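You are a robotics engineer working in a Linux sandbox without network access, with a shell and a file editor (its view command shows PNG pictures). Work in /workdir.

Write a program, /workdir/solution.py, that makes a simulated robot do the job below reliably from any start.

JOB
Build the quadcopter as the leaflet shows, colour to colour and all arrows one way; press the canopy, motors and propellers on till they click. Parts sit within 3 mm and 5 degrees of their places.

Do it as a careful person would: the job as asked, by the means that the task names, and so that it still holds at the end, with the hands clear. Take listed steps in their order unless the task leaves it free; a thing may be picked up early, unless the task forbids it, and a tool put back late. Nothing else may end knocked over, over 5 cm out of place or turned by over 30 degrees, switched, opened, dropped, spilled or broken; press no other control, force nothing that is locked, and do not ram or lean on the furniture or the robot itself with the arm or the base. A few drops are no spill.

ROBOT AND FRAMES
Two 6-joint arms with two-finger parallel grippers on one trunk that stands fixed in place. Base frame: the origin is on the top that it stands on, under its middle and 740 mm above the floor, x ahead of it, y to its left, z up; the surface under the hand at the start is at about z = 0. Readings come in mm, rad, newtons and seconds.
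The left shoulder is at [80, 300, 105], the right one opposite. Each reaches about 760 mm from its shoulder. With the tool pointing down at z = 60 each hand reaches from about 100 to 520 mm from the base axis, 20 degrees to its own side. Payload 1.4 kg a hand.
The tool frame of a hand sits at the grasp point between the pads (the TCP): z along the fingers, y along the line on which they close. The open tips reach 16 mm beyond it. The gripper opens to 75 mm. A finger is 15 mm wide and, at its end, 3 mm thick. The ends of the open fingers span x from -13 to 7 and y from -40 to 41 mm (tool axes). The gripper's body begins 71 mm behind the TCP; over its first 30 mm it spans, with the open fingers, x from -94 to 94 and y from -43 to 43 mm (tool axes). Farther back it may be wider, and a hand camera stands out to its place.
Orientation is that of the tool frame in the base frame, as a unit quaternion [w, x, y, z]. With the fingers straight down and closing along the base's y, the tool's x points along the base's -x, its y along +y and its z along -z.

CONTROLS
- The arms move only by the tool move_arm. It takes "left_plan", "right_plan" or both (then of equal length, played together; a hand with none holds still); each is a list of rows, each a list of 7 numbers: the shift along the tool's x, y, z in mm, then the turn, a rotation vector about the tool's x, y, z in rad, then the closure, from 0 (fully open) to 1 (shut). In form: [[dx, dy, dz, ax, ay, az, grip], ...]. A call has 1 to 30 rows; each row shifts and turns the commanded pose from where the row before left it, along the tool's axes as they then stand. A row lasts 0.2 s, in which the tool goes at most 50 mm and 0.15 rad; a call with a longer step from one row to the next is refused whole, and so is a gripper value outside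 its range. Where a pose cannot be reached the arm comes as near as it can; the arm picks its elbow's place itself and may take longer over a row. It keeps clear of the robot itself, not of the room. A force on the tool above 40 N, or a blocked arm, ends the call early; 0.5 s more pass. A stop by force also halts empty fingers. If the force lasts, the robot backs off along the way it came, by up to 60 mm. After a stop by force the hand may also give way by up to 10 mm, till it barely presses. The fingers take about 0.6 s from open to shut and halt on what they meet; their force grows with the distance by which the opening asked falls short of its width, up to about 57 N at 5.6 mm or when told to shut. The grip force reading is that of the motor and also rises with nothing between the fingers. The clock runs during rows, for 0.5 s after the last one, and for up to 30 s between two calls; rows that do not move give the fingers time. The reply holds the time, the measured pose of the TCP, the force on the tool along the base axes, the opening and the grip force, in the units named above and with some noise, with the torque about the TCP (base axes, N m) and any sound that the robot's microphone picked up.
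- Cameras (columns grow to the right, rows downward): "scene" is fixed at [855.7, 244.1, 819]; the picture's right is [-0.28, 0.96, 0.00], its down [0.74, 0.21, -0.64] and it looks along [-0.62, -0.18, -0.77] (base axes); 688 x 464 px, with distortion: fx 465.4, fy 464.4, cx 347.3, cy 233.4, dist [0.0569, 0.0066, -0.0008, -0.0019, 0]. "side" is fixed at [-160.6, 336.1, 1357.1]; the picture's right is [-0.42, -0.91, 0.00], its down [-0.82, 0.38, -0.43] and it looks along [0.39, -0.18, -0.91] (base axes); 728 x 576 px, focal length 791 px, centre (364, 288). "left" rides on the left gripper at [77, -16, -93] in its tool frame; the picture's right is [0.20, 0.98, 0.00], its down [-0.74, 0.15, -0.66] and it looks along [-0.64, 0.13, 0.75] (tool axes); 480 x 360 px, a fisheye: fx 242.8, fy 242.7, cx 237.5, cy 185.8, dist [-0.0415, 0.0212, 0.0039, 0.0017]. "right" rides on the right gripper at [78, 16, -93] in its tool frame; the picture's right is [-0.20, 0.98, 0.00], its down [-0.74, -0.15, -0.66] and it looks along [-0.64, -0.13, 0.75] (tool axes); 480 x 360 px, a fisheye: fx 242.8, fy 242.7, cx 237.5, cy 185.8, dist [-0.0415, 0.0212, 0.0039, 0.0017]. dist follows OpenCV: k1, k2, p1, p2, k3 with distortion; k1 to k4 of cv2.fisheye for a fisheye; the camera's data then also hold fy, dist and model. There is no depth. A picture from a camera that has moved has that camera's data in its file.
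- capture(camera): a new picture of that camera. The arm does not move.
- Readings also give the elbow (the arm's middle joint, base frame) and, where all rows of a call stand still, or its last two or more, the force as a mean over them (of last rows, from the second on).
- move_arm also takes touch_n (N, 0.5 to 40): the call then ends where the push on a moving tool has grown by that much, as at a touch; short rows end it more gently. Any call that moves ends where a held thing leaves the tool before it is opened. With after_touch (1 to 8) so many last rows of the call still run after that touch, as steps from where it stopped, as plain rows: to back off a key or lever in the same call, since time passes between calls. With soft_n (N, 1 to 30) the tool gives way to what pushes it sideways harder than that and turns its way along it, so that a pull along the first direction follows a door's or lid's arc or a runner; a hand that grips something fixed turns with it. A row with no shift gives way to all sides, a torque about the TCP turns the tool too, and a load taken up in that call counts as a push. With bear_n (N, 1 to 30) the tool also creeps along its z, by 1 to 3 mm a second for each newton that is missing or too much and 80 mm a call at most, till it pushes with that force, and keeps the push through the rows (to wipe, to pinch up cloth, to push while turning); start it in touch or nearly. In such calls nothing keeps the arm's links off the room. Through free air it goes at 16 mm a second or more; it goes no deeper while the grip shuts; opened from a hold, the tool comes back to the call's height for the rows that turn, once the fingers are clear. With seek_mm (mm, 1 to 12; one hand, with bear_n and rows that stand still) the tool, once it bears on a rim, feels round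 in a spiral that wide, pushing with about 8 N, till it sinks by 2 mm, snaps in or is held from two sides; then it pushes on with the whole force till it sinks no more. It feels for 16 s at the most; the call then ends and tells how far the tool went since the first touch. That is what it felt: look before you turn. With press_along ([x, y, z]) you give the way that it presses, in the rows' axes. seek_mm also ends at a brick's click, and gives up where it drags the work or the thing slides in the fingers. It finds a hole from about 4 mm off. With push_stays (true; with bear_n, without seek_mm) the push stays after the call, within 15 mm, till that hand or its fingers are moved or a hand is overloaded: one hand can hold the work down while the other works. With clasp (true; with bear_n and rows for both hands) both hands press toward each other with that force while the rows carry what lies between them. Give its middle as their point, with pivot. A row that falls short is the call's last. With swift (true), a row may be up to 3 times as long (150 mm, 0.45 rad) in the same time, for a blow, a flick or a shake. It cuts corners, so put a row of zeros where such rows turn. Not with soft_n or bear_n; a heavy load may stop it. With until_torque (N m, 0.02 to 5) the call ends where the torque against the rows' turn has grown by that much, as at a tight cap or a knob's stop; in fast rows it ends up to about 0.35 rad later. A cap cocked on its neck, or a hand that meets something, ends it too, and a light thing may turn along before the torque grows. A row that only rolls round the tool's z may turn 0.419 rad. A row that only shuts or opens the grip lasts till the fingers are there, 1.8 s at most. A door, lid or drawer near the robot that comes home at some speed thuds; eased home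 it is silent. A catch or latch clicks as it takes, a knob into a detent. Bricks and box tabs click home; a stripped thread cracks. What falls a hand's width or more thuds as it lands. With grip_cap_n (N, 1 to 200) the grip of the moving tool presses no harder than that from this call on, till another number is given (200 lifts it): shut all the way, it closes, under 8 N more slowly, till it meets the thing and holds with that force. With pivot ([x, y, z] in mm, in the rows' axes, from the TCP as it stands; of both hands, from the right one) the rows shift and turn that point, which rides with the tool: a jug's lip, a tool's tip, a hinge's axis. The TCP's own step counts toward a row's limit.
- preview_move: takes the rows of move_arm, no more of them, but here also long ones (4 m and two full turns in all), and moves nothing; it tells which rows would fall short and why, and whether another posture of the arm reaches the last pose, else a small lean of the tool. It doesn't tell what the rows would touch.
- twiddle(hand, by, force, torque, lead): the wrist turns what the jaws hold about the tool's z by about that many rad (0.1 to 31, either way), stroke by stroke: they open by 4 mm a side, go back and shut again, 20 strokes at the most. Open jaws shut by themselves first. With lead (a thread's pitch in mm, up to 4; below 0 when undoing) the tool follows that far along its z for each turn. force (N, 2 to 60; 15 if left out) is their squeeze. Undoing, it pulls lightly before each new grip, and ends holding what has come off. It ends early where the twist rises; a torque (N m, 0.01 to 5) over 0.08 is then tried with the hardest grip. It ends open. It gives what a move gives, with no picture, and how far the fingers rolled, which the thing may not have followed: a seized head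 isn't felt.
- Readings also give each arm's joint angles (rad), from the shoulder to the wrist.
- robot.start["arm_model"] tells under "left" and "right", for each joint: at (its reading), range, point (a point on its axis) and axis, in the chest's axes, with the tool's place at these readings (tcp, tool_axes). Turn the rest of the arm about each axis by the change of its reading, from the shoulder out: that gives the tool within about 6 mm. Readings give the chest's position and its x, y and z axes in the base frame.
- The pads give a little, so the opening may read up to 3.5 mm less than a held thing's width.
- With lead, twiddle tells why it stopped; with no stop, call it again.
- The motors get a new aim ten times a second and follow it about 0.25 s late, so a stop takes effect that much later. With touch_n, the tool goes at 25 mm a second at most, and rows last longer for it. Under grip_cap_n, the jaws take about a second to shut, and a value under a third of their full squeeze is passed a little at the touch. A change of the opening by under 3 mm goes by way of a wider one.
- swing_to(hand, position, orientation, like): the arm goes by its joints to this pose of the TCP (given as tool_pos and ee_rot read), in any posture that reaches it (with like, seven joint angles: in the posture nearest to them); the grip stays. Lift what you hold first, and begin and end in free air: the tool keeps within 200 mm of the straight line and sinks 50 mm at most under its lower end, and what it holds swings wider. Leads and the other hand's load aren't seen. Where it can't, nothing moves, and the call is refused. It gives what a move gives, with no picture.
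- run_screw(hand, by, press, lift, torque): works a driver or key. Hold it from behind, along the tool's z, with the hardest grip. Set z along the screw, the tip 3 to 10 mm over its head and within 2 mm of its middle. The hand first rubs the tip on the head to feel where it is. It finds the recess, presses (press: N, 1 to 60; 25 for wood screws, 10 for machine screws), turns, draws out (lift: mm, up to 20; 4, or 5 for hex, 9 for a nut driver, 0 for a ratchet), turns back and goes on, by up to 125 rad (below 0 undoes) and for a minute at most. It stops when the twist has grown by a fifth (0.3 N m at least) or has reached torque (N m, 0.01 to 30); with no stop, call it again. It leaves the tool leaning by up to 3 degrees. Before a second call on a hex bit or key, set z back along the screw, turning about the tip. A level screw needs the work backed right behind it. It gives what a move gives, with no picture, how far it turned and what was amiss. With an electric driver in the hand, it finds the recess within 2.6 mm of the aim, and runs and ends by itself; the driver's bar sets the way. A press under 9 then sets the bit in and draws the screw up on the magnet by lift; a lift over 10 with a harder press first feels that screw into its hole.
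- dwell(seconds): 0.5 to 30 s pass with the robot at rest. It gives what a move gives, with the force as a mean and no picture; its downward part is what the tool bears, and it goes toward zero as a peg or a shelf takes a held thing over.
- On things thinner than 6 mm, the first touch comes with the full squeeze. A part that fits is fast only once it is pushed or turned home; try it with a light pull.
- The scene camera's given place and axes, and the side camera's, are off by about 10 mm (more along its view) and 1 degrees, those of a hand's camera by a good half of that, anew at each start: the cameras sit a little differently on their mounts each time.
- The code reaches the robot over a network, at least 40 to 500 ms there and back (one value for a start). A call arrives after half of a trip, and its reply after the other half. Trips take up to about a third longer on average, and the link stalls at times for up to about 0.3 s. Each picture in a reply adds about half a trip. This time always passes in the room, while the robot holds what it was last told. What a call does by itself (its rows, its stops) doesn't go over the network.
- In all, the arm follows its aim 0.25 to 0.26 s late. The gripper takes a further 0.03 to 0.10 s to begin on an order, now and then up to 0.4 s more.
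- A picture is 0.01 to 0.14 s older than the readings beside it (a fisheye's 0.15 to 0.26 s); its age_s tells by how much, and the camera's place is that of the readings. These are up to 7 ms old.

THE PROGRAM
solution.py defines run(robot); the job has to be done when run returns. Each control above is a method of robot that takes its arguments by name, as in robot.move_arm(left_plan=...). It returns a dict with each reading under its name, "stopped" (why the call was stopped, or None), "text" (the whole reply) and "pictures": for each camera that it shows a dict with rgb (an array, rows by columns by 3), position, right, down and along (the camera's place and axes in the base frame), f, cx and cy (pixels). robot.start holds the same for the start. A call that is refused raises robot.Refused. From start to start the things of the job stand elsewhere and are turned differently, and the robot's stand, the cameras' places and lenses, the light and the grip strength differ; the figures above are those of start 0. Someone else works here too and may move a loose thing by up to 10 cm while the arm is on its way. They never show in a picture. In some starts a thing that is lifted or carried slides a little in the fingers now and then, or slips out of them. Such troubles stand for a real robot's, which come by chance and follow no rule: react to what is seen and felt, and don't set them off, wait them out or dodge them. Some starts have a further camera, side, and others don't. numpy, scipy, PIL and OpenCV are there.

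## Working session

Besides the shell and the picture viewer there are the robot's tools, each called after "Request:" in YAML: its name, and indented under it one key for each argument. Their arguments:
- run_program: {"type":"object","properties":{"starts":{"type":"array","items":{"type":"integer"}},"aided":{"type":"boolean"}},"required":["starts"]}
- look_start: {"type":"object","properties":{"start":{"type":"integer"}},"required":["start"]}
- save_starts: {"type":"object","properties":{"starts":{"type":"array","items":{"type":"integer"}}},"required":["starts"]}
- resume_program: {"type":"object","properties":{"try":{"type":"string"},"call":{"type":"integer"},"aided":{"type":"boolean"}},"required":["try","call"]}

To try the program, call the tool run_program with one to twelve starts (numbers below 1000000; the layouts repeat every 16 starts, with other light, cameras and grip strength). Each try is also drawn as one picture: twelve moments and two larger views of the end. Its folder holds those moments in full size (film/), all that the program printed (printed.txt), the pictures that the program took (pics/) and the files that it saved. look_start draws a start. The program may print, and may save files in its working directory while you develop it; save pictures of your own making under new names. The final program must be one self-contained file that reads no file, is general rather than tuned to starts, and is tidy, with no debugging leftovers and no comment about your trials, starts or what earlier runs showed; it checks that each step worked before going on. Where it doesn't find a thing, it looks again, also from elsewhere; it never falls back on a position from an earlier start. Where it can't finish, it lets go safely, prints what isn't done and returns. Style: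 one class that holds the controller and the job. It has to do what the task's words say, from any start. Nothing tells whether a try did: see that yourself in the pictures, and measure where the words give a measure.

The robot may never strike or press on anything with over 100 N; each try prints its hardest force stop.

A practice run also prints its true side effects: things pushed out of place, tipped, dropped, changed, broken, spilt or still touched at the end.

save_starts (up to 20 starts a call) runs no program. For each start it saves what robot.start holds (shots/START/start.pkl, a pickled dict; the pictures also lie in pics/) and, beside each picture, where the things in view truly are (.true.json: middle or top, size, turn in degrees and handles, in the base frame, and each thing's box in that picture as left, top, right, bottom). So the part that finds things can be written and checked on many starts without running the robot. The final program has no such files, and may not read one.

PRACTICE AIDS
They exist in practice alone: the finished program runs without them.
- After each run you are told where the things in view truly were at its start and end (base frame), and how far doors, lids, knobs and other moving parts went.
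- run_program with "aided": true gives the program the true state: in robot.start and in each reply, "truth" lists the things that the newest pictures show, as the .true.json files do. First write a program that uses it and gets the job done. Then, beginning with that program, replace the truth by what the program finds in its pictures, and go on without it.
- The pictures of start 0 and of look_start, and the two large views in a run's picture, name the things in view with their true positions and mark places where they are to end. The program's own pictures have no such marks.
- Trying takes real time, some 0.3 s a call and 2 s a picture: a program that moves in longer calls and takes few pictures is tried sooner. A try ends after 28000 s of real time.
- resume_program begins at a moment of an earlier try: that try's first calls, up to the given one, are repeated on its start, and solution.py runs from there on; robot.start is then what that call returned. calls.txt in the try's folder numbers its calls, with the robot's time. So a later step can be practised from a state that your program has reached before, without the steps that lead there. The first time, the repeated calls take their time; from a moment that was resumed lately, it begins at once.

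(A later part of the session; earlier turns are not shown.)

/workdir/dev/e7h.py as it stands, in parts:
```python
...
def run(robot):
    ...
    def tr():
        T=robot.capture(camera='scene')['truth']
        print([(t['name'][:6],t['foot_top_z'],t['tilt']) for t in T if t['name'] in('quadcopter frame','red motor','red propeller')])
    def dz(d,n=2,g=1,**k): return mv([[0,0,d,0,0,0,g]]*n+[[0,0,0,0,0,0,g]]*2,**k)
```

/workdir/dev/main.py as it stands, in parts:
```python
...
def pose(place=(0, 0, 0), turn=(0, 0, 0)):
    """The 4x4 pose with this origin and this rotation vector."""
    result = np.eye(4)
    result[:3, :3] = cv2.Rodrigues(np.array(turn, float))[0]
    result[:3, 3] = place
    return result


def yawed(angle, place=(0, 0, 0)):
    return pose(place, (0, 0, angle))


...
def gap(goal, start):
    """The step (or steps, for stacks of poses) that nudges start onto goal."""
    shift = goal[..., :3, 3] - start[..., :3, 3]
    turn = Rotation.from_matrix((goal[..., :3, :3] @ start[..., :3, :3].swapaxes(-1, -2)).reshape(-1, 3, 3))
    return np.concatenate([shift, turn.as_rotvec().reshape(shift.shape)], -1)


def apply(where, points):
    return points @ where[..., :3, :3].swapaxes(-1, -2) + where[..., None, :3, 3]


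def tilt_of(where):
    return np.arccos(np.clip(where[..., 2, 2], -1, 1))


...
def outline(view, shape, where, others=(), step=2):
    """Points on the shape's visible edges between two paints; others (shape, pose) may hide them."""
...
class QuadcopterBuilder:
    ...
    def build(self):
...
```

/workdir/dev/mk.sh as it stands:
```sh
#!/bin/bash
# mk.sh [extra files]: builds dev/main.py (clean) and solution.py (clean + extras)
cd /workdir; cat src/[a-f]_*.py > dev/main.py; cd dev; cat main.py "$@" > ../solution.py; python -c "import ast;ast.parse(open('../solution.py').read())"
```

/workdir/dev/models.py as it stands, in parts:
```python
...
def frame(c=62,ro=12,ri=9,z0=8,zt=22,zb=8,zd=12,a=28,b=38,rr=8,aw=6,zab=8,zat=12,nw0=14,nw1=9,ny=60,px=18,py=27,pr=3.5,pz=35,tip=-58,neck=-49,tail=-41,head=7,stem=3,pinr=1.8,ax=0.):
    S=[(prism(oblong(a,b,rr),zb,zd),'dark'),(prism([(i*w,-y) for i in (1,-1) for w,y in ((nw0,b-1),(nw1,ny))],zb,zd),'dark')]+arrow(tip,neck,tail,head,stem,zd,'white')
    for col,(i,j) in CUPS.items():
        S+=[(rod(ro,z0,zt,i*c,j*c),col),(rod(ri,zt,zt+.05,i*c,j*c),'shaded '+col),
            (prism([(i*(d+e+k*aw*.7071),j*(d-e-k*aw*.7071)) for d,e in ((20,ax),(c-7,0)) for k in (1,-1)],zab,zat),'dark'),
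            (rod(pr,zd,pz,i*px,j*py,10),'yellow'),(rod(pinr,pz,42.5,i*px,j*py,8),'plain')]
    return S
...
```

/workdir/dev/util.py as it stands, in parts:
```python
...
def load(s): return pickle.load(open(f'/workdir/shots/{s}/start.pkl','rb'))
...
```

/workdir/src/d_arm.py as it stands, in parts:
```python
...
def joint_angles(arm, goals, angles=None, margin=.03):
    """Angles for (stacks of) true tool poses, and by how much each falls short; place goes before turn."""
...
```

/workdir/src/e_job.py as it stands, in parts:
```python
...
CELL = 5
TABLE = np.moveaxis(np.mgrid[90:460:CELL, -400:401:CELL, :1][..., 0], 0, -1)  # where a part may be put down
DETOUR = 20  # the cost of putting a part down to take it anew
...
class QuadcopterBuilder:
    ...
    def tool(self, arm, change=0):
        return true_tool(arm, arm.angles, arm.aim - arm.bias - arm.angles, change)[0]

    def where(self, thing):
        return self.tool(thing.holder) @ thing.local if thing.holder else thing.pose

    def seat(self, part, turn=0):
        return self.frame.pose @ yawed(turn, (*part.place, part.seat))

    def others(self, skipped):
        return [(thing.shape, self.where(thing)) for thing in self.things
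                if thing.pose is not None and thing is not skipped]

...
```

```bash
cd /workdir; sed -n 1,330p src/f_move.py
```

```text
    # ------------------------------------------------------------------------ moving

    def aim_at_rest(self, arm):
        arm.aim, arm.command = arm.angles.copy(), linkage(arm, arm.angles)[0]

    def send(self, arm, aims, rest=1, **options):
        """Plays joint aims as rows, rounded so that the commanded pose stays known, then rests for some rows."""
        aims, rows = np.clip(aims, arm.low + .004, arm.high - .004), []
        for tool in linkage(arm, aims)[0]:
            shift, turn = gap(inv(arm.command) @ tool, pose()).reshape(2, 3)
            arm.command = arm.command @ pose(shift.round(1), turn.round(4))
            rows.append([*shift.round(1).tolist(), *turn.round(4).tolist(), arm.grip])
        rows += [[0] * 6 + [arm.grip]] * rest
        arm.aim = aims[-1]
        for first in range(0, len(rows), 30):
            reply = self.robot.move_arm(**{arm.name + "_plan": rows[first:first + 30]}, **options)
            self.read(reply)
            if reply["stopped"] or "short by" in reply["text"]:
                self.aim_at_rest(arm)
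                raise RuntimeError(reply["stopped"] or f"the {arm.name} arm fell short")

    def follow(self, arm, corners, stride=40, rest=1):
        """Goes through these joint angles, aiming ahead by as much as friction holds each joint back."""
        aims, angles = [], arm.angles
        for corner in corners:
            way = np.sign(corner - angles) * (np.abs(corner - angles) > .002)
            aims = aims or [angles + arm.bias + arm.trail * way]
            goal = corner + arm.bias + arm.trail * way
            aims += list(in_steps(arm, aims[-1], goal, stride))
            angles = corner
        self.send(arm, [*in_steps(arm, arm.aim, aims[0], 40), *aims[1:]], rest)
        return way

    def learn_friction(self, arm, way):
        surprise = np.clip(arm.aim - arm.angles - arm.bias - arm.trail * way, -.008, .008) * np.abs(way)
        arm.bias += .1 * surprise
        arm.trail = np.clip(arm.trail + .1 * surprise * way, .3 * TRAIL, 2 * TRAIL)

    def move(self, arm, goal, stride=12, rest=1):
        """Takes the tool straight to a pose nearby."""
        start = self.tool(arm)
        step = gap(goal, start)
        line = np.array([nudged(start, share * step) for share in np.linspace(0, 1, int(norm(step[:3]) / 24) + 2)[1:]])
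        return self.follow(arm, joint_angles(arm, line, np.tile(arm.angles, (len(line), 1)), .015)[0], stride, rest)

    def settle(self, arm, goal, within):
        """Corrects till the tool is near enough to a pose; returns how far off it is."""
        for _ in range(4):
            self.learn_friction(arm, self.move(arm, goal, 8))
            miss = norm(gap(goal, self.tool(arm))[:3])
            if miss < within:
                break
            within *= 1.25
        return miss

    def aloft(self, arm, angles):
        """Angles at which hand and load have risen straight up to the safe height."""
        tool, points = true_tool(arm, angles)[0], hand_points(75, arm.side)
        if arm.load:
            points = np.vstack([points, apply(arm.load.local, arm.load.shape.corners)])
        return joint_angles(arm, raised(tool, max(SAFE_HEIGHT - apply(tool, points)[:, 2].min(), 0)), angles)[0]

    def drawn_in(self, arm, angles):
        """Angles at which the hand has drawn back from the leaflet ahead and from the mast between the arms."""
        inward = -arm.side * arm.axes[0, 2]
        angles = np.r_[inward * min(inward * angles[0], 1), angles[1:]]
        tool = true_tool(arm, angles)[0]
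        out = tool[:2, 3] - arm.points[0, :2]
        tool[:2, 3] += unit(out) * max(200 - norm(out), 0) - out * max(tool[0, 3] - 310, 0) / max(out[0], 1)
        return joint_angles(arm, tool, angles)[0]

    def route(self, arm, goal):
        """Joint angles that lead up and over everything to a pose, or to the safe height above it."""
        start, end = self.aloft(arm, arm.angles), self.aloft(arm, joint_angles(arm, goal)[0])
        corners = [start, end]
        if abs(end[0] - start[0]) > .2 or abs(end[5] - start[5]) > .5:
            across = np.linspace(self.drawn_in(arm, start), self.drawn_in(arm, end), 3)
            corners[1:1] = [self.aloft(arm, angles) for angles in across]
        return [a for a, b in zip(corners, corners[1:]) if norm(a - b) > .02 < norm(a - arm.angles)] + [end]

    def travel(self, arm, goal):
        arm.goal = goal
        self.learn_friction(arm, self.follow(arm, self.route(arm, goal), 25 if arm.load else 40, rest=2))

    def rise(self, arm):
        self.move(arm, true_tool(arm, self.aloft(arm, arm.angles))[0])

    def station(self, arm, turn, reach, height, lean, roll=0):
        turn, lean, roll = np.radians([-arm.side * turn, lean, roll])
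        return yawed(turn, (*arm.points[0, :2], height)) @ pose((reach, 0, 0), (0, -lean, 0)) @ DOWN @ yawed(roll)

    def park(self, arm):
        if norm(gap(self.station(arm, *PARK), self.tool(arm))[:3]) > 40:
            self.working = arm
            self.travel(arm, self.station(arm, *PARK))

    def take_turn(self, arm):
        """One arm works at a time, with the other one out of its way."""
        for other in self.arms:
            if other is not arm:
                self.park(other)
        self.working = arm

    def set_fingers(self, arm, opening, squeeze=200):
        arm.grip = closure(opening)
        self.send(arm, [arm.aim], 3, grip_cap_n=squeeze)

    def line_up(self, arm, part, goal):
        """Trims the wrist till a swing of the shoulder alone takes the part to goal; returns that swing.

        A dying wiggle frees the wrist's joints from their friction, so that they come to rest on their aims.
        """
        joints, terms = ([1, 3, 4], [0, 1, 2]) if part.radius else ([1, 3, 4, 5], [0, 1, 2, 5])
        wrist = np.arange(6) >= 3
        wiggle = np.outer(np.linspace(3.5, 0, 14) * (-1) ** np.arange(14), TRAIL * wrist)
        for count in range(8):
            tool, jacobian = true_tool(arm, arm.angles)
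            held = self.where(part)
            jacobian[:3] += np.cross(jacobian[3:].T, held[:3, 3] - tool[:3, 3]).T
            step = np.zeros(6)
            step[joints] = solve(jacobian[np.ix_(terms, joints)], gap(goal, held)[terms])
            miss = np.hypot(norm(jacobian[:2] @ (step * wrist)), 40 * step[5])
            if miss > 12:
                raise RuntimeError(f"the {part.name} can't be brought over its place")
            if count and miss < .5 + .06 * count or count == 7:
                return step[1]
            self.send(arm, arm.angles + arm.bias + step * wrist + wiggle, 2)
            arm.bias += .2 * np.clip(arm.aim - arm.angles - arm.bias, -.006, .006) * wrist

    def lower(self, arm, part, level):
        """Lowers a held part slowly to a height, or till it stands on something; returns what is left to go."""
        for _ in range(8):
            left = self.where(part)[2, 3] - level
            step = left if left < 11 else 8
            self.move(arm, raised(self.tool(arm), -step), 1)
            if step == left or self.where(part)[2, 3] - level > left - step / 2:
                break
        return self.where(part)[2, 3] - level

    def press(self, arm, forces):
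        """Pushes straight down with a slack wrist, harder and harder till something clicks, and eases off."""
        for force in forces:
            if "snap" in self.heard:
                break
            push = -force * true_tool(arm, arm.angles)[1][2] / STIFFNESS
            push[1:3] += arm.trail[1:3] * np.sign(push[1:3])
            self.send(arm, in_steps(arm, arm.aim, arm.angles + arm.bias + push, 1.5), 2)
        self.send(arm, in_steps(arm, arm.aim, arm.angles + arm.bias, 8))

    # ------------------------------------------------------------------------ planning

    def room(self, arm, angles, tools, part):
        """How much room the hand has at each of these poses, up to 8 mm; below 0 it touches something."""
        hand = hand_points(part.width + 12, arm.side)
        points = apply(tools, hand)
        x, y, z = np.moveaxis(points, -1, 0)
        shoulder, elbow = linkage(arm, angles)[2][:, None, 1:3].transpose(2, 0, 1, 3)
        along = np.maximum(((points - shoulder) * unit(elbow - shoulder)).sum(2, keepdims=True), 0)
        rooms = [z - np.where(hand[:, 2] < -50, 16, -3),  # table and trays
                 np.hypot(x, y) - np.where(z < 90, 62, 38),  # the mast between the arms
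                 (norm(points - shoulder - along * unit(elbow - shoulder), axis=2) - 42) / 4]  # its own upper arm
        rooms += [distance_to(shape, apply(inv(where), points), 8) for shape, where in self.others(part)]
        return np.min(rooms, (0, 2))

    def cost(self, arm, tools, part, slack=.2):
        """How awkward each of these tool poses is; infinite where it is out of reach or touches something."""
        angles, short = joint_angles(arm, np.array([tools, raised(tools, 25)]), margin=.04)
        cost = np.where(short.max(0) < slack, short.max(0) + 3 * (np.pi - tilt_of(tools)) ** 2, np.inf)
        cost += .1 * angles[0, ..., 5] ** 2 + ramp(angles[1, ..., 2], .6, .2)
        cost += ramp(np.minimum(angles - arm.low, arm.high - angles).min((0, -1)), .15, .04)
        for failed in self.failed:
            cost += 2 * (norm(gap(tools, failed) * [1, 1, 1, 80, 80, 80], axis=-1) < 25)
        foremost = (apply(tools, hand_points(75, arm.side)) @ [1, 0, -.3]).max(-1)  # toward the sloping leaflet
        cost += np.maximum(foremost - np.maximum(tools[..., 0, 3] + 40, 420), 0) / 25
        usable = np.isfinite(cost)
        room = self.room(arm, angles[0][usable], tools[usable], part)
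        cost[usable] += np.where(room > -1, 2 * ramp(room, 7, -1) ** 2, np.inf)
        return cost

    def holds(self, arm, part):
        """The tool's poses on a standing part, and what each costs at the seat or for the detour that it needs."""
        cost = self.cost(arm, self.seat(part) @ standing_grasps(part, ANY_TURN if part.radius else part.grips), part)
        if len(part.alike) > 1:
            cost = np.tile(cost.min(0), len(part.grips))
        return standing_grasps(part, part.grips).reshape(-1, 4, 4), np.minimum(cost.ravel(), DETOUR)

    def choose(self, options):
        """The cheapest (cost, arm, tool pose, ...) that the robot can get to without meeting itself, less its cost."""
        for cost, arm, tool, *more in sorted(options, key=lambda option: option[0])[:60]:
            if cost == np.inf:
                break
            self.take_turn(arm)
            corners = np.array([arm.aim, *self.route(arm, tool), joint_angles(arm, tool)[0]])
            path = linkage(arm, np.linspace(corners[:-1], corners[1:], 4, axis=1).reshape(-1, 6))[0]
            nearer = [pose((*6 * unit(foot - tool[:2, 3]), -3)) @ path[-1] for foot in (arm.points[0, :2], 0)]
            path = np.array([*path, *nearer])
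            rows = [[*row, arm.grip] for row in gap(inv(path[:-1]) @ path[1:], pose()).tolist()]
            if "would meet" not in self.robot.preview_move(**{arm.name + "_plan": rows})["text"]:
                return arm, tool, *more
        return None

    def plan(self, part):
        """The easiest arm for a part, the tool's pose on it before and after closing, and the width held."""
        options = []
        for arm in self.arms:
            if part.radius and tilt_of(part.pose) > 1:
                holds, width = lying_grasps(part)
                onward = DETOUR * holds[:, 2, 2]
            else:
                (holds, onward), width = self.holds(arm, part), part.width
            for cant in CANTS[:1] if len(holds) > 100 else CANTS:
                canted = part.pose @ holds @ pose((0, 0, 16), (cant, 0, 0)) @ pose((0, 0, -16))
                tools = raised(canted, max((width / 2 + 9) * abs(np.sin(cant)) - part.at[2] + 4, 0))
                costs = self.cost(arm, tools, part, slack=8) + onward + 10 * abs(cant)
                options += [(cost, arm, tool, hold) for cost, tool, hold in zip(costs, tools, holds)]
        choice = self.choose(options)
        if not choice:
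            raise RuntimeError("no hand can take it where it lies")
        arm, tool, hold = choice
        return arm, inv(part.pose) @ tool, hold, width

    def bare_spots(self, part):
        """A few places on the table with room for a part, the nearer the middle the better."""
        room = CELL * cv2.distanceTransform(np.pad(self.bare, 1).astype(np.uint8), cv2.DIST_L2, 5)[1:-1, 1:-1]
        for shape, where in self.others(part):
            room = np.minimum(room, norm(TABLE - where[:3, 3], axis=2) - norm(shape.corners[:, :2], axis=1).max())
        merit = np.minimum(room, norm(part.shape.corners, axis=1).max() + 15) - .04 * norm(TABLE - [240, 0, 0], axis=2)
        for _ in range(3):
            spot = TABLE.reshape(-1, 3)[merit.argmax()]
            merit[norm(TABLE - spot, axis=2) < 60] -= 12
            yield spot

    # ------------------------------------------------------------------------ the steps

    def look_from(self, arm, goal):
        if self.choose([(0, arm, goal)]):
            arm.grip = 1.0 if arm.load else 0.0
            self.travel(arm, goal)
            self.look(arm)

    def find(self, thing):
        """Looks round for a lost thing, first near its last place, and then again with the cameras turned."""
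        for roll in (0, 70, -70):
            views = [(arm, self.station(arm, *view, roll)) for arm in self.arms for view in FAR_VIEWS + NEAR_VIEWS]
            if thing.pose is not None:
                views.sort(key=lambda view: norm((view[1] @ [-20, 0, 140, 1] - thing.pose[:, 3])[:2]))
            while views and thing.lost:
                self.look_from(*views.pop(0))
        return not thing.lost

    def confirm(self, arm, thing):
        """Looks, and makes sure that a thing is still where it was."""
        before = thing.pose
        thing.lost = thing.name not in self.look(arm)
        if thing.lost or norm(gap(thing.pose, before) * [1, 1, 1, 40, 40, 40]) > 25:
            raise RuntimeError(f"the {thing.name} is not where it was last seen")

    def pick(self, part):
        arm, approach, hold, width = self.plan(part)
        arm.grip = 0.0
        self.travel(arm, part.pose @ approach)
        self.confirm(arm, part)
        arm.grip = closure(width + (9 if self.failed else 14))
        above = apply(part.pose, part.shape.corners)[:, 2].max() - (part.pose @ approach @ [0, 0, 16, 1])[2] + 10
        self.settle(arm, raised(part.pose @ approach, above), 3)
        self.confirm(arm, part)
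        if self.settle(arm, part.pose @ approach, 1.4) > 5:
            raise RuntimeError(f"the fingers did not get down to the {part.name}")
        part.handled = True
        self.forget(part.slots, 1, spread(2, 2, .5, .02, .02, .05))
        self.set_fingers(arm, 0)
        if abs(arm.opening - width + 1) > 3.5:
            raise RuntimeError(f"the fingers missed the {part.name}")
        tips = hold @ pose((0, 0, 16))
        slip = gap(inv(self.tool(arm)) @ part.pose @ tips, pose((0, 0, 16))) * [1, 0, 1, 0, 1, 0]
        part.local, part.doubt = nudged(pose((0, 0, 16)), slip) @ inv(tips), spread(1.5, .4, .7, .03, .03, .1)
        part.holder, arm.load = arm, part
        self.rise(arm)
        if part.name not in self.look(arm) and width < 6:
            self.let_go(arm)
            raise RuntimeError(f"the {part.name} is not in the hand")

    def let_go(self, arm):
        """Opens, draws the fingers off the part and looks at it."""
        part = arm.load
        part.pose, part.holder, arm.load = self.where(part), None, None
        self.forget(part.slots, 0, spread(2, 2, 1, .02, .02, .05))
        self.set_fingers(arm, arm.opening + 12)
        self.move(arm, self.tool(arm) @ pose((0, 0, -25)), 6)
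        self.rise(arm)
        return part

    def put_down(self, arm, part):
        """Stands a part on bare table, turned so that a new grasp serves better.

        Where the hand can't lean far enough, the part is left tipped a little and rights itself.
        """
        rests = np.array([yawed(turn, spot) for spot in self.bare_spots(part) for turn in ANY_TURN[::2]])
        onward = np.full(len(rests), 2.0 * DETOUR)
        for other in self.arms:
            holds, at_seat = self.holds(other, part)
            onward = np.minimum(onward, (self.cost(other, rests[:, None] @ holds[:28], part) + at_seat[:28]).min(1))
        options = []
        for tilt in np.radians([0, 10, 20, 28, 90]):
            tipped = pose(turn=tilt * unit(np.cross(part.local[2, :3], [0, 0, -1])))
            tools = rests @ raised(tipped, -apply(tipped, part.shape.corners)[:, 2].min()) @ inv(part.local)
            costs = self.cost(arm, tools, part) + onward + 12 * tilt
            options += [(cost, arm, tool, rest) for cost, tool, rest in zip(costs, tools, rests)]
        choice = self.choose(options)
        if not choice:
            raise RuntimeError("there is no room to put it down")
        _, goal, rest = choice
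        self.travel(arm, goal)
        self.settle(arm, raised(goal, 9), 3)
        self.lower(arm, part, (goal @ part.local)[2, 3] - 1.5)
        self.press(arm, [])
        self.let_go(arm)
        part.pose = rest
        self.forget(part.slots, 1, spread(4, 4, 1, 0, 0, .05))
        part.lost = True
        self.look(arm)

    def enter(self, arm, part, turn, attempt):
        """Lines a held part up over its place and lowers it in; later attempts feel round the place."""
        mouth = pose((0, 0, part.entry - part.seat))
        self.settle(arm, raised(self.seat(part, turn) @ mouth, 5) @ inv(part.local), 2.5)
        if part.kind == "propeller":
            self.set_fingers(arm, 0, 8 + 2 * attempt)  # a firm grip would prise the motor out of its cup
        self.confirm(arm, self.frame)
```

```bash
cd /workdir; sed -n '331,$p' src/f_move.py
```

```text
        goal = self.seat(part, turn) @ mouth
        if attempt > 1:
            goal[:2, 3] += 1.3 * np.cos(2.4 * attempt), 1.3 * np.sin(2.4 * attempt)
        hover = raised(goal, 5) @ inv(part.local)
        if norm(gap(hover, self.tool(arm))[:5] * [1, 1, 1.5, 120, 120]) > 4.5:
            self.settle(arm, hover, 2.5)
        swing = self.line_up(arm, part, goal) - 3.5 / true_tool(arm, arm.angles)[1][2, 1]
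        self.heard = ""
        self.forget(self.frame.slots, 1, spread(1.5, 1.5, 0, 0, 0, .015))
        self.follow(arm, [arm.angles + swing * np.eye(6)[1]], 1.2)
        return "snap" in self.heard or self.lower(arm, part, self.seat(part)[2, 3]) < 4

    def bears_frame(self, arm, part):
        """The light pull: lifts a held part a little, and sees whether the frame comes along."""
        start, views, seats = self.tool(arm), [], []
        for height in (6, 0):
            self.move(arm, raised(start, height), 1.2, 2)
            views.append(self.take_view(arm))
            found = fit(views[-1], self.frame.shape, self.frame.pose, spread(3, 3, 3, .03, .03, .02),
                        self.others(self.frame), 12, (8, 5, 3, 2))
            seats.append((found.pose @ [*part.place, part.seat, 1])[:3])
        lifted, stayed = project(views[0], np.array(seats))
        return norm(lifted - project(views[1], seats[1])) < norm(lifted - stayed)

    def fasten(self, arm, part):
        """Presses a part till it clicks. Without a click, or after a pop, the light pull must show that it holds."""
        forces = (1.5, 3, 4.5, 6) if part.kind == "propeller" else (2, 4, 7, 11, 16)
        self.press(arm, forces)
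        if "snap" in self.heard and "pop" not in self.heard or self.bears_frame(arm, part):
            return True
        if part.kind != "propeller":
            return False
        on_hub = self.tool(arm)
        down_to_motor = self.seat(part)[2, 3] - 5 - (on_hub @ [0, 0, 16, 1])[2]
        for goal, squeeze in ((raised(on_hub, down_to_motor), 200), (on_hub, 12)):
            self.set_fingers(arm, 29)
            self.settle(arm, goal, 1.5)
            self.set_fingers(arm, 0, squeeze)
            self.heard = ""
            self.press(arm, forces)
        return self.bears_frame(arm, part)

    def insert(self, arm, part):
        """Brings a held part home; False if that can't be done with this hold on it."""
        tools = np.array([self.seat(part, turn) @ inv(part.local) for turn in part.alike])
        costs = self.cost(arm, tools, part, slack=1.5)
        choice = self.choose([(cost, arm, tool, turn) for cost, tool, turn in zip(costs, tools, part.alike)])
        if not choice:
            return False
        _, tool, turn = choice
        self.travel(arm, tool)
        self.confirm(arm, self.frame)
        for attempt in range(7):
            if self.enter(arm, part, turn, attempt):
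                if not part.clicks:
                    self.press(arm, [2])
                    return True
                if self.fasten(arm, part):
                    return True
            part.doubt = part.doubt + spread(1, .2, 1, .01, .03, .01)
            self.move(arm, raised(self.tool(arm), part.entry + 5 - self.where(part)[2, 3]), 4)
        self.failed.append(tool)
        return False

    def sits_right(self, part):
        misses = gap(np.array([self.seat(part, turn) for turn in part.alike]), part.pose)
        return norm(misses[0, :2]) < 2.8 and abs(misses[0, 2]) < 2.8 and norm(misses[:, 3:], axis=1).min() < .085

    def handle(self, part):
        """Takes a part to its place, or else to where it can be taken better; True once it is mounted."""
        if not part.holder:
            self.pick(part)
        arm = part.holder
        if not self.insert(arm, part):
            self.put_down(arm, part)
            return False
        self.let_go(arm)
        part.lost = part.name not in self.look(arm)
        return part.clicks

    def recover(self):
        """After trouble: notes a part that has slipped away, frees the hand, and renews the commanded pose."""
        arm, part = self.working, self.working.load
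        if part and arm.opening < 1:
            part.pose, part.holder, part.lost, arm.load = self.where(part), None, True, None
            part.pose[2, 3] = 0
            self.forget(part.slots, 0, spread(10, 10, 3, .05, .05, .2))
        elif arm.goal is not None:
            self.failed.append(arm.goal)
        with suppress(RuntimeError, self.robot.Refused):
            if not arm.load and arm.grip == 1:
                self.set_fingers(arm, max(arm.opening + 12, 30))
            self.rise(arm)
        with suppress(self.robot.Refused):
            angles = np.clip(arm.angles, arm.low + .02, arm.high - .02)
            tool = linkage(arm, angles)[0]
            place, turn = tool[:3, 3].round(1), Rotation.from_matrix(tool[:3, :3]).as_quat().round(4)
            self.read(self.robot.swing_to(hand=arm.name, position=place.tolist(), orientation=np.roll(turn, 1).tolist(),
                                          like=np.insert(angles, 2, 0).tolist()))
            arm.aim, arm.command = angles, pose(place, Rotation.from_quat(turn).as_rotvec())
        self.look(arm)

    def mount(self, part):
        for _ in range(12):
            try:
                while self.unseen_views:
                    self.look_from(*self.unseen_views.pop(0))
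                if not (self.find(self.frame) and self.find(part)):
                    return False
                if not (part.clicks or part.holder) and self.sits_right(part) or self.handle(part):
                    return True
            except (RuntimeError, self.robot.Refused) as trouble:
                print(f"{part.name}: {trouble}")
                self.recover()
        return False

    def join(self, part):
        """From here on a mounted part counts as a piece of the frame."""
        local = inv(self.frame.pose) @ part.pose
        if part.clicks:
            local = yawed(np.arctan2(local[1, 0], local[0, 0]) * bool(part.radius), (*part.place, part.seat))
        solids = [(apply(local, np.array(corners)), paint) for corners, paint in part.shape.solids]
        self.frame.shape = make_shape(self.frame.shape.solids + solids)
        self.levels[part.place] = part.seat + part.level
        self.failed = []

    def build(self):
        while self.parts and self.mount(self.parts[0]):
            self.join(self.parts.pop(0))
        for arm in self.arms * 2:
            try:
                if arm.load:
                    self.put_down(arm, arm.load)
                self.park(arm)
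            except (RuntimeError, self.robot.Refused) as trouble:
                print(trouble)
                self.recover()
        print("Not mounted: " + ", ".join(part.name for part in self.parts) if self.parts else "The quadcopter is built.")


def run(robot):
    QuadcopterBuilder(robot).build()
```

```bash
cd /workdir/dev; cat > dbg.py <<'EOF'


# ======== practice-only logging ========
import sys, pickle, traceback, time
np.set_printoptions(precision=1, suppress=True, linewidth=250)
_D = np.array([1, 1, 1, 57.3, 57.3, 57.3]); _f = open('dbg.txt', 'w'); _S = Record(n=0, pics=0, log=[], fits=[], truth={}, view=None)
def L(*a): print(*a, file=_f, flush=True)
class _Robot:
    def __init__(s, r): s.r = r; s.start = r.start; s.Refused = r.Refused
    def __getattr__(s, k):
        def call(**kw):
            _S.n += 1; r = getattr(s.r, k)(**kw); _S.last = r; _S.log.append((k, kw, r))
            if k == 'capture': _S.truth = {t['name']: t for t in r.get('truth') or []}
            if k == 'preview_move' and ('would' in r['text'] and 'meet' in r['text']): L(_S.n, 'preview', r['text'][:200].replace('\n', ' '))
            return r
        return call
_fit = fit
def fit(view, shape, *a, **k):
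    f = _fit(view, shape, *a, **k); _S.fits.append((shape, f)); return f
def _stack(): return '>'.join(f.name for f in traceback.extract_stack() if hasattr(QuadcopterBuilder, f.name) and f.name not in ('send', 'follow', 'build', 'look', 'mount', 'handle') and f.lineno < _L0)
_L0 = sys._getframe().f_lineno
class _B(QuadcopterBuilder):
    def find_camera(s, arm, p):
        super().find_camera(arm, p); L('camera', arm.name, round(_S.fits[-1][1].score, 2), arm.camera[:3, 3])
    def send(s, arm, aims, *a, **k):
        try: return super().send(arm, aims, *a, **k)
        finally:
            r = _S.last; h = arm.name; x = ''
            if arm.load and s.frame.pose is not None:
                g = inv(s.seat(arm.load)) @ s.where(arm.load)
                if norm(g[:2, 3]) < 30: x = f'rel {g[:3, 3]} tilt {tilt_of(g) * 57.3:.1f} yaw {np.arctan2(g[1, 0], g[0, 0]) * 57.3:.1f}'
            extra = [l for l in r['text'].split('\n') if not l.startswith(('time_s', 'left_', 'right_', 'chest', 'left joints', 'right joints'))]
            if h + '_force' in r: L(_S.n, h[0], _stack(), s.tool(arm)[:3, 3], 'w', arm.opening, 'F', np.round(r[h + '_force']).astype(int), x, *extra)
    def take_view(s, arm):
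        _S.view = super().take_view(arm); return _S.view
    def look(s, arm, *a, **k):
        _S.fits.clear(); t0 = time.process_time(); seen = super().look(arm, *a, **k); t0 = time.process_time() - t0; v = _S.view
        im = cv2.resize(v.rgb[:300, :, ::-1].astype(np.uint8), None, fx=2, fy=2, interpolation=cv2.INTER_CUBIC); out = []
        for t in s.things:
            sc = [f for sh, f in _S.fits if sh is t.shape]
            if sc: f = max(sc, key=lambda f: f.score); out.append(f"{t.name[0] if any(t.place) else ''}{t.kind[:2]}{'' if t.name in v.seen else '?'}{int(f.score * 100)}{'L' * t.lost}")
            if t.pose is None or not sc: continue
            for p in outline(v, t.shape, s.where(t), s.others(t), step=4).pixels: cv2.circle(im, (int(p[0] * 16 + 4), int(p[1] * 16 + 4)), 5, (255, 255, 0) if t.name in v.seen else (255, 0, 255), -1, cv2.LINE_AA, 3)
        cv2.imwrite(f'o{_S.n:04d}.jpg', im); L(_S.n, arm.name[0], _stack(), 'LOOK', *out, f'({t0:.1f}s)')
        if arm.load: L('    local', arm.load.local[:3, 3], gap(arm.load.local, s.nominal)[3:] * 57.3, 'sd', np.sqrt(arm.load.doubt.diagonal()) * _D)
        p = s.parts[0] if s.parts else None; T = _S.truth
        if p and 'quadcopter frame' in T and p.handled:
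            for n, t in T.items():
                if n.endswith(p.name):
                    F = T['quadcopter frame']; G = inv(yawed(np.radians(F['yaw']), (*F['centre'][:2], 0))); d = apply(G, np.array([t['centre']]))[0][:2] - p.place
                    if norm(d) < 30: L('    TRUE', d, t['foot_top_z'], 'tilt', t.get('tilt'), 'yaw', t['yaw'] - F['yaw'], 'frame', F['centre'], F['yaw'])
        return seen
    def plan(s, part):
        t0 = time.process_time(); r = super().plan(part); arm, approach, hold, width = r; s.nominal = inv(hold)
        L('== PICK', part.name, arm.name, part.pose[:3, 3], 'tilt', round(tilt_of(part.pose) * 57.3, 1), 'lean', round(180 - tilt_of(hold) * 57.3), round(180 - tilt_of(approach) * 57.3), 'q', joint_angles(arm, part.pose @ approach)[0], f'({time.process_time() - t0:.1f}s)')
        return r
    def sits_right(s, part):
        r = super().sits_right(part); g = inv(s.seat(part)) @ part.pose
        if norm(g[:2, 3]) < 30: L('== SITS', part.name, r, g[:3, 3], f'tilt {tilt_of(g) * 57.3:.1f} yaw {np.arctan2(g[1, 0], g[0, 0]) * 57.3:.1f}')
        return r
    def join(s, part):
        if part.clicks: s.sits_right(part)
        super().join(part)
    def bears_frame(s, arm, part):
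        r = super().bears_frame(arm, part); print('pull test', part.name, r); return r
    def enter(s, arm, part, turn, attempt):
        if attempt: print('attempt', attempt, part.name)
        return super().enter(arm, part, turn, attempt)
    def put_down(s, arm, part):
        print('put down', part.name); cv2.imwrite(f'bare{_S.n:04d}.png', 255 * s.bare.astype(np.uint8)); return super().put_down(arm, part)
_print = print
def print(*a, **k):
    if 'file' not in k: _print('!!', *a, file=_f, flush=True); a = (_S.n, *[str(x)[:130] for x in a])
    _print(*a, **k)
def run(robot):
    try: _B(_Robot(robot)).build()
    finally: pickle.dump((robot.start, _S.log), open('log.pkl', 'wb'))
EOF
./mk.sh dbg.py; df -h /workdir | tail -1; du -sh ../runs
```

```text
/dev/vda        252G  2.1G   80G   3% /
479M	../runs
```

Request:
run_program:
  starts: [1]
  aided: true

```text
start 1: the program ran to its end; ended at 928 s after 478 calls; force stops 0; side effects: none; picture: runs/019_start1/film.png
truly, at the start (base frame, mm): quadcopter frame middle [179.0, -16.0, 22.0], turned 83.0 degrees; flight battery middle [481.0, 243.0, 9.0], turned 62.0 degrees; flight board middle [330.0, 257.0, 15.0], turned -151.0 degrees; canopy middle [390.0, -255.0, 26.0], turned -90.0 degrees; red motor middle [330.0, 22.0, 15.0], turned 116.0 degrees; green motor middle [156.0, -143.0, 15.0], turned 125.0 degrees; yellow motor middle [394.0, 133.0, 19.0], turned 61.0 degrees; blue motor middle [262.0, -228.0, 19.0], turned -105.0 degrees; red propeller middle [339.0, -52.0, 8.0], turned 29.0 degrees; green propeller middle [486.0, -259.0, 8.0], turned 82.0 degrees; yellow propeller middle [394.0, 61.0, 8.0], turned 169.0 degrees; blue propeller middle [331.0, -361.0, 9.0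], turned 45.0 degrees; second quadcopter tray middle [330.0, -255.0, 6.0], turned -90.0 degrees; first quadcopter tray middle [320.0, 200.0, 6.0], turned -89.0 degrees; purple plug middle [536.0, 401.0, 7.0], turned 90.0 degrees; purple plug middle [536.0, 459.0, 7.0], turned 90.0 degrees
truly, at the end (base frame, mm): quadcopter frame middle [176.0, -30.0, 22.0], turned 75.0 degrees; flight battery middle [176.0, -29.0, 25.0], turned 75.0 degrees; flight board middle [176.0, -29.0, 43.0], turned 75.0 degrees; canopy middle [176.0, -30.0, 38.0], turned 75.0 degrees; red motor middle [220.0, -106.0, 31.0], turned 98.0 degrees; green motor middle [156.0, -143.0, 15.0], turned 125.0 degrees; yellow motor middle [394.0, 133.0, 19.0], turned 61.0 degrees; blue motor middle [262.0, -228.0, 19.0], turned -105.0 degrees; red propeller middle [339.0, -52.0, 8.0], turned 29.0 degrees; green propeller middle [486.0, -259.0, 8.0], turned 82.0 degrees; yellow propeller middle [394.0, 61.0, 8.0], turned 169.0 degrees; blue propeller middle [331.0, -361.0, 9.0], turned 45.0 degrees; second quadcopter tray middle [330.0, -255.0, 6.0], turned -90.0 degrees; first quadcopter tray middle [320.0, 200.0, 6.0], turned -89.0 degrees; wiring chart middle [285.0, 727.0, 133.0], turned 90.0 degrees; purple plug middle [536.0, 401.0, 7.0], turned 90.0 degrees
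123 red motor: the red motor is not where it was last seen
158 pull test red motor False
159 attempt 1 red motor
175 pull test red motor False
176 attempt 2 red motor
193 pull test red motor False
194 attempt 3 red motor
209 pull test red motor False
210 attempt 4 red motor
225 pull test red motor False
226 attempt 5 red motor
241 pull test red motor False
242 attempt 6 red motor
257 pull test red motor False
258 put down red motor
301 pull test red motor False
302 attempt 1 red motor
317 pull test red motor False
318 attempt 2 red motor
335 pull test red motor False
336 attempt 3 red motor
351 pull test red motor False
352 attempt 4 red motor
368 pull test red motor False
369 attempt 5 red motor
385 pull test red motor False
386 attempt 6 red motor
404 pull test red motor False
405 put down red motor
441 green motor: no hand can take it where it lies
444 green motor: no hand can take it where it lies
447 green motor: no hand can take it where it lies
450 green motor: no hand can take it where it lies
453 green motor: no hand can take it where it lies
456 green motor: no hand can take it where it lies
459 green motor: no hand can take it where it lies
462 green motor: no hand can take it where it lies
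465 green motor: no hand can take it where it lies
468 green motor: no hand can take it where it lies
471 green motor: no hand can take it where it lies
474 green motor: no hand can take it where it lies
478 Not mounted: green motor, yellow motor, blue motor, red propeller, green propeller, yellow propeller, blue propeller
```

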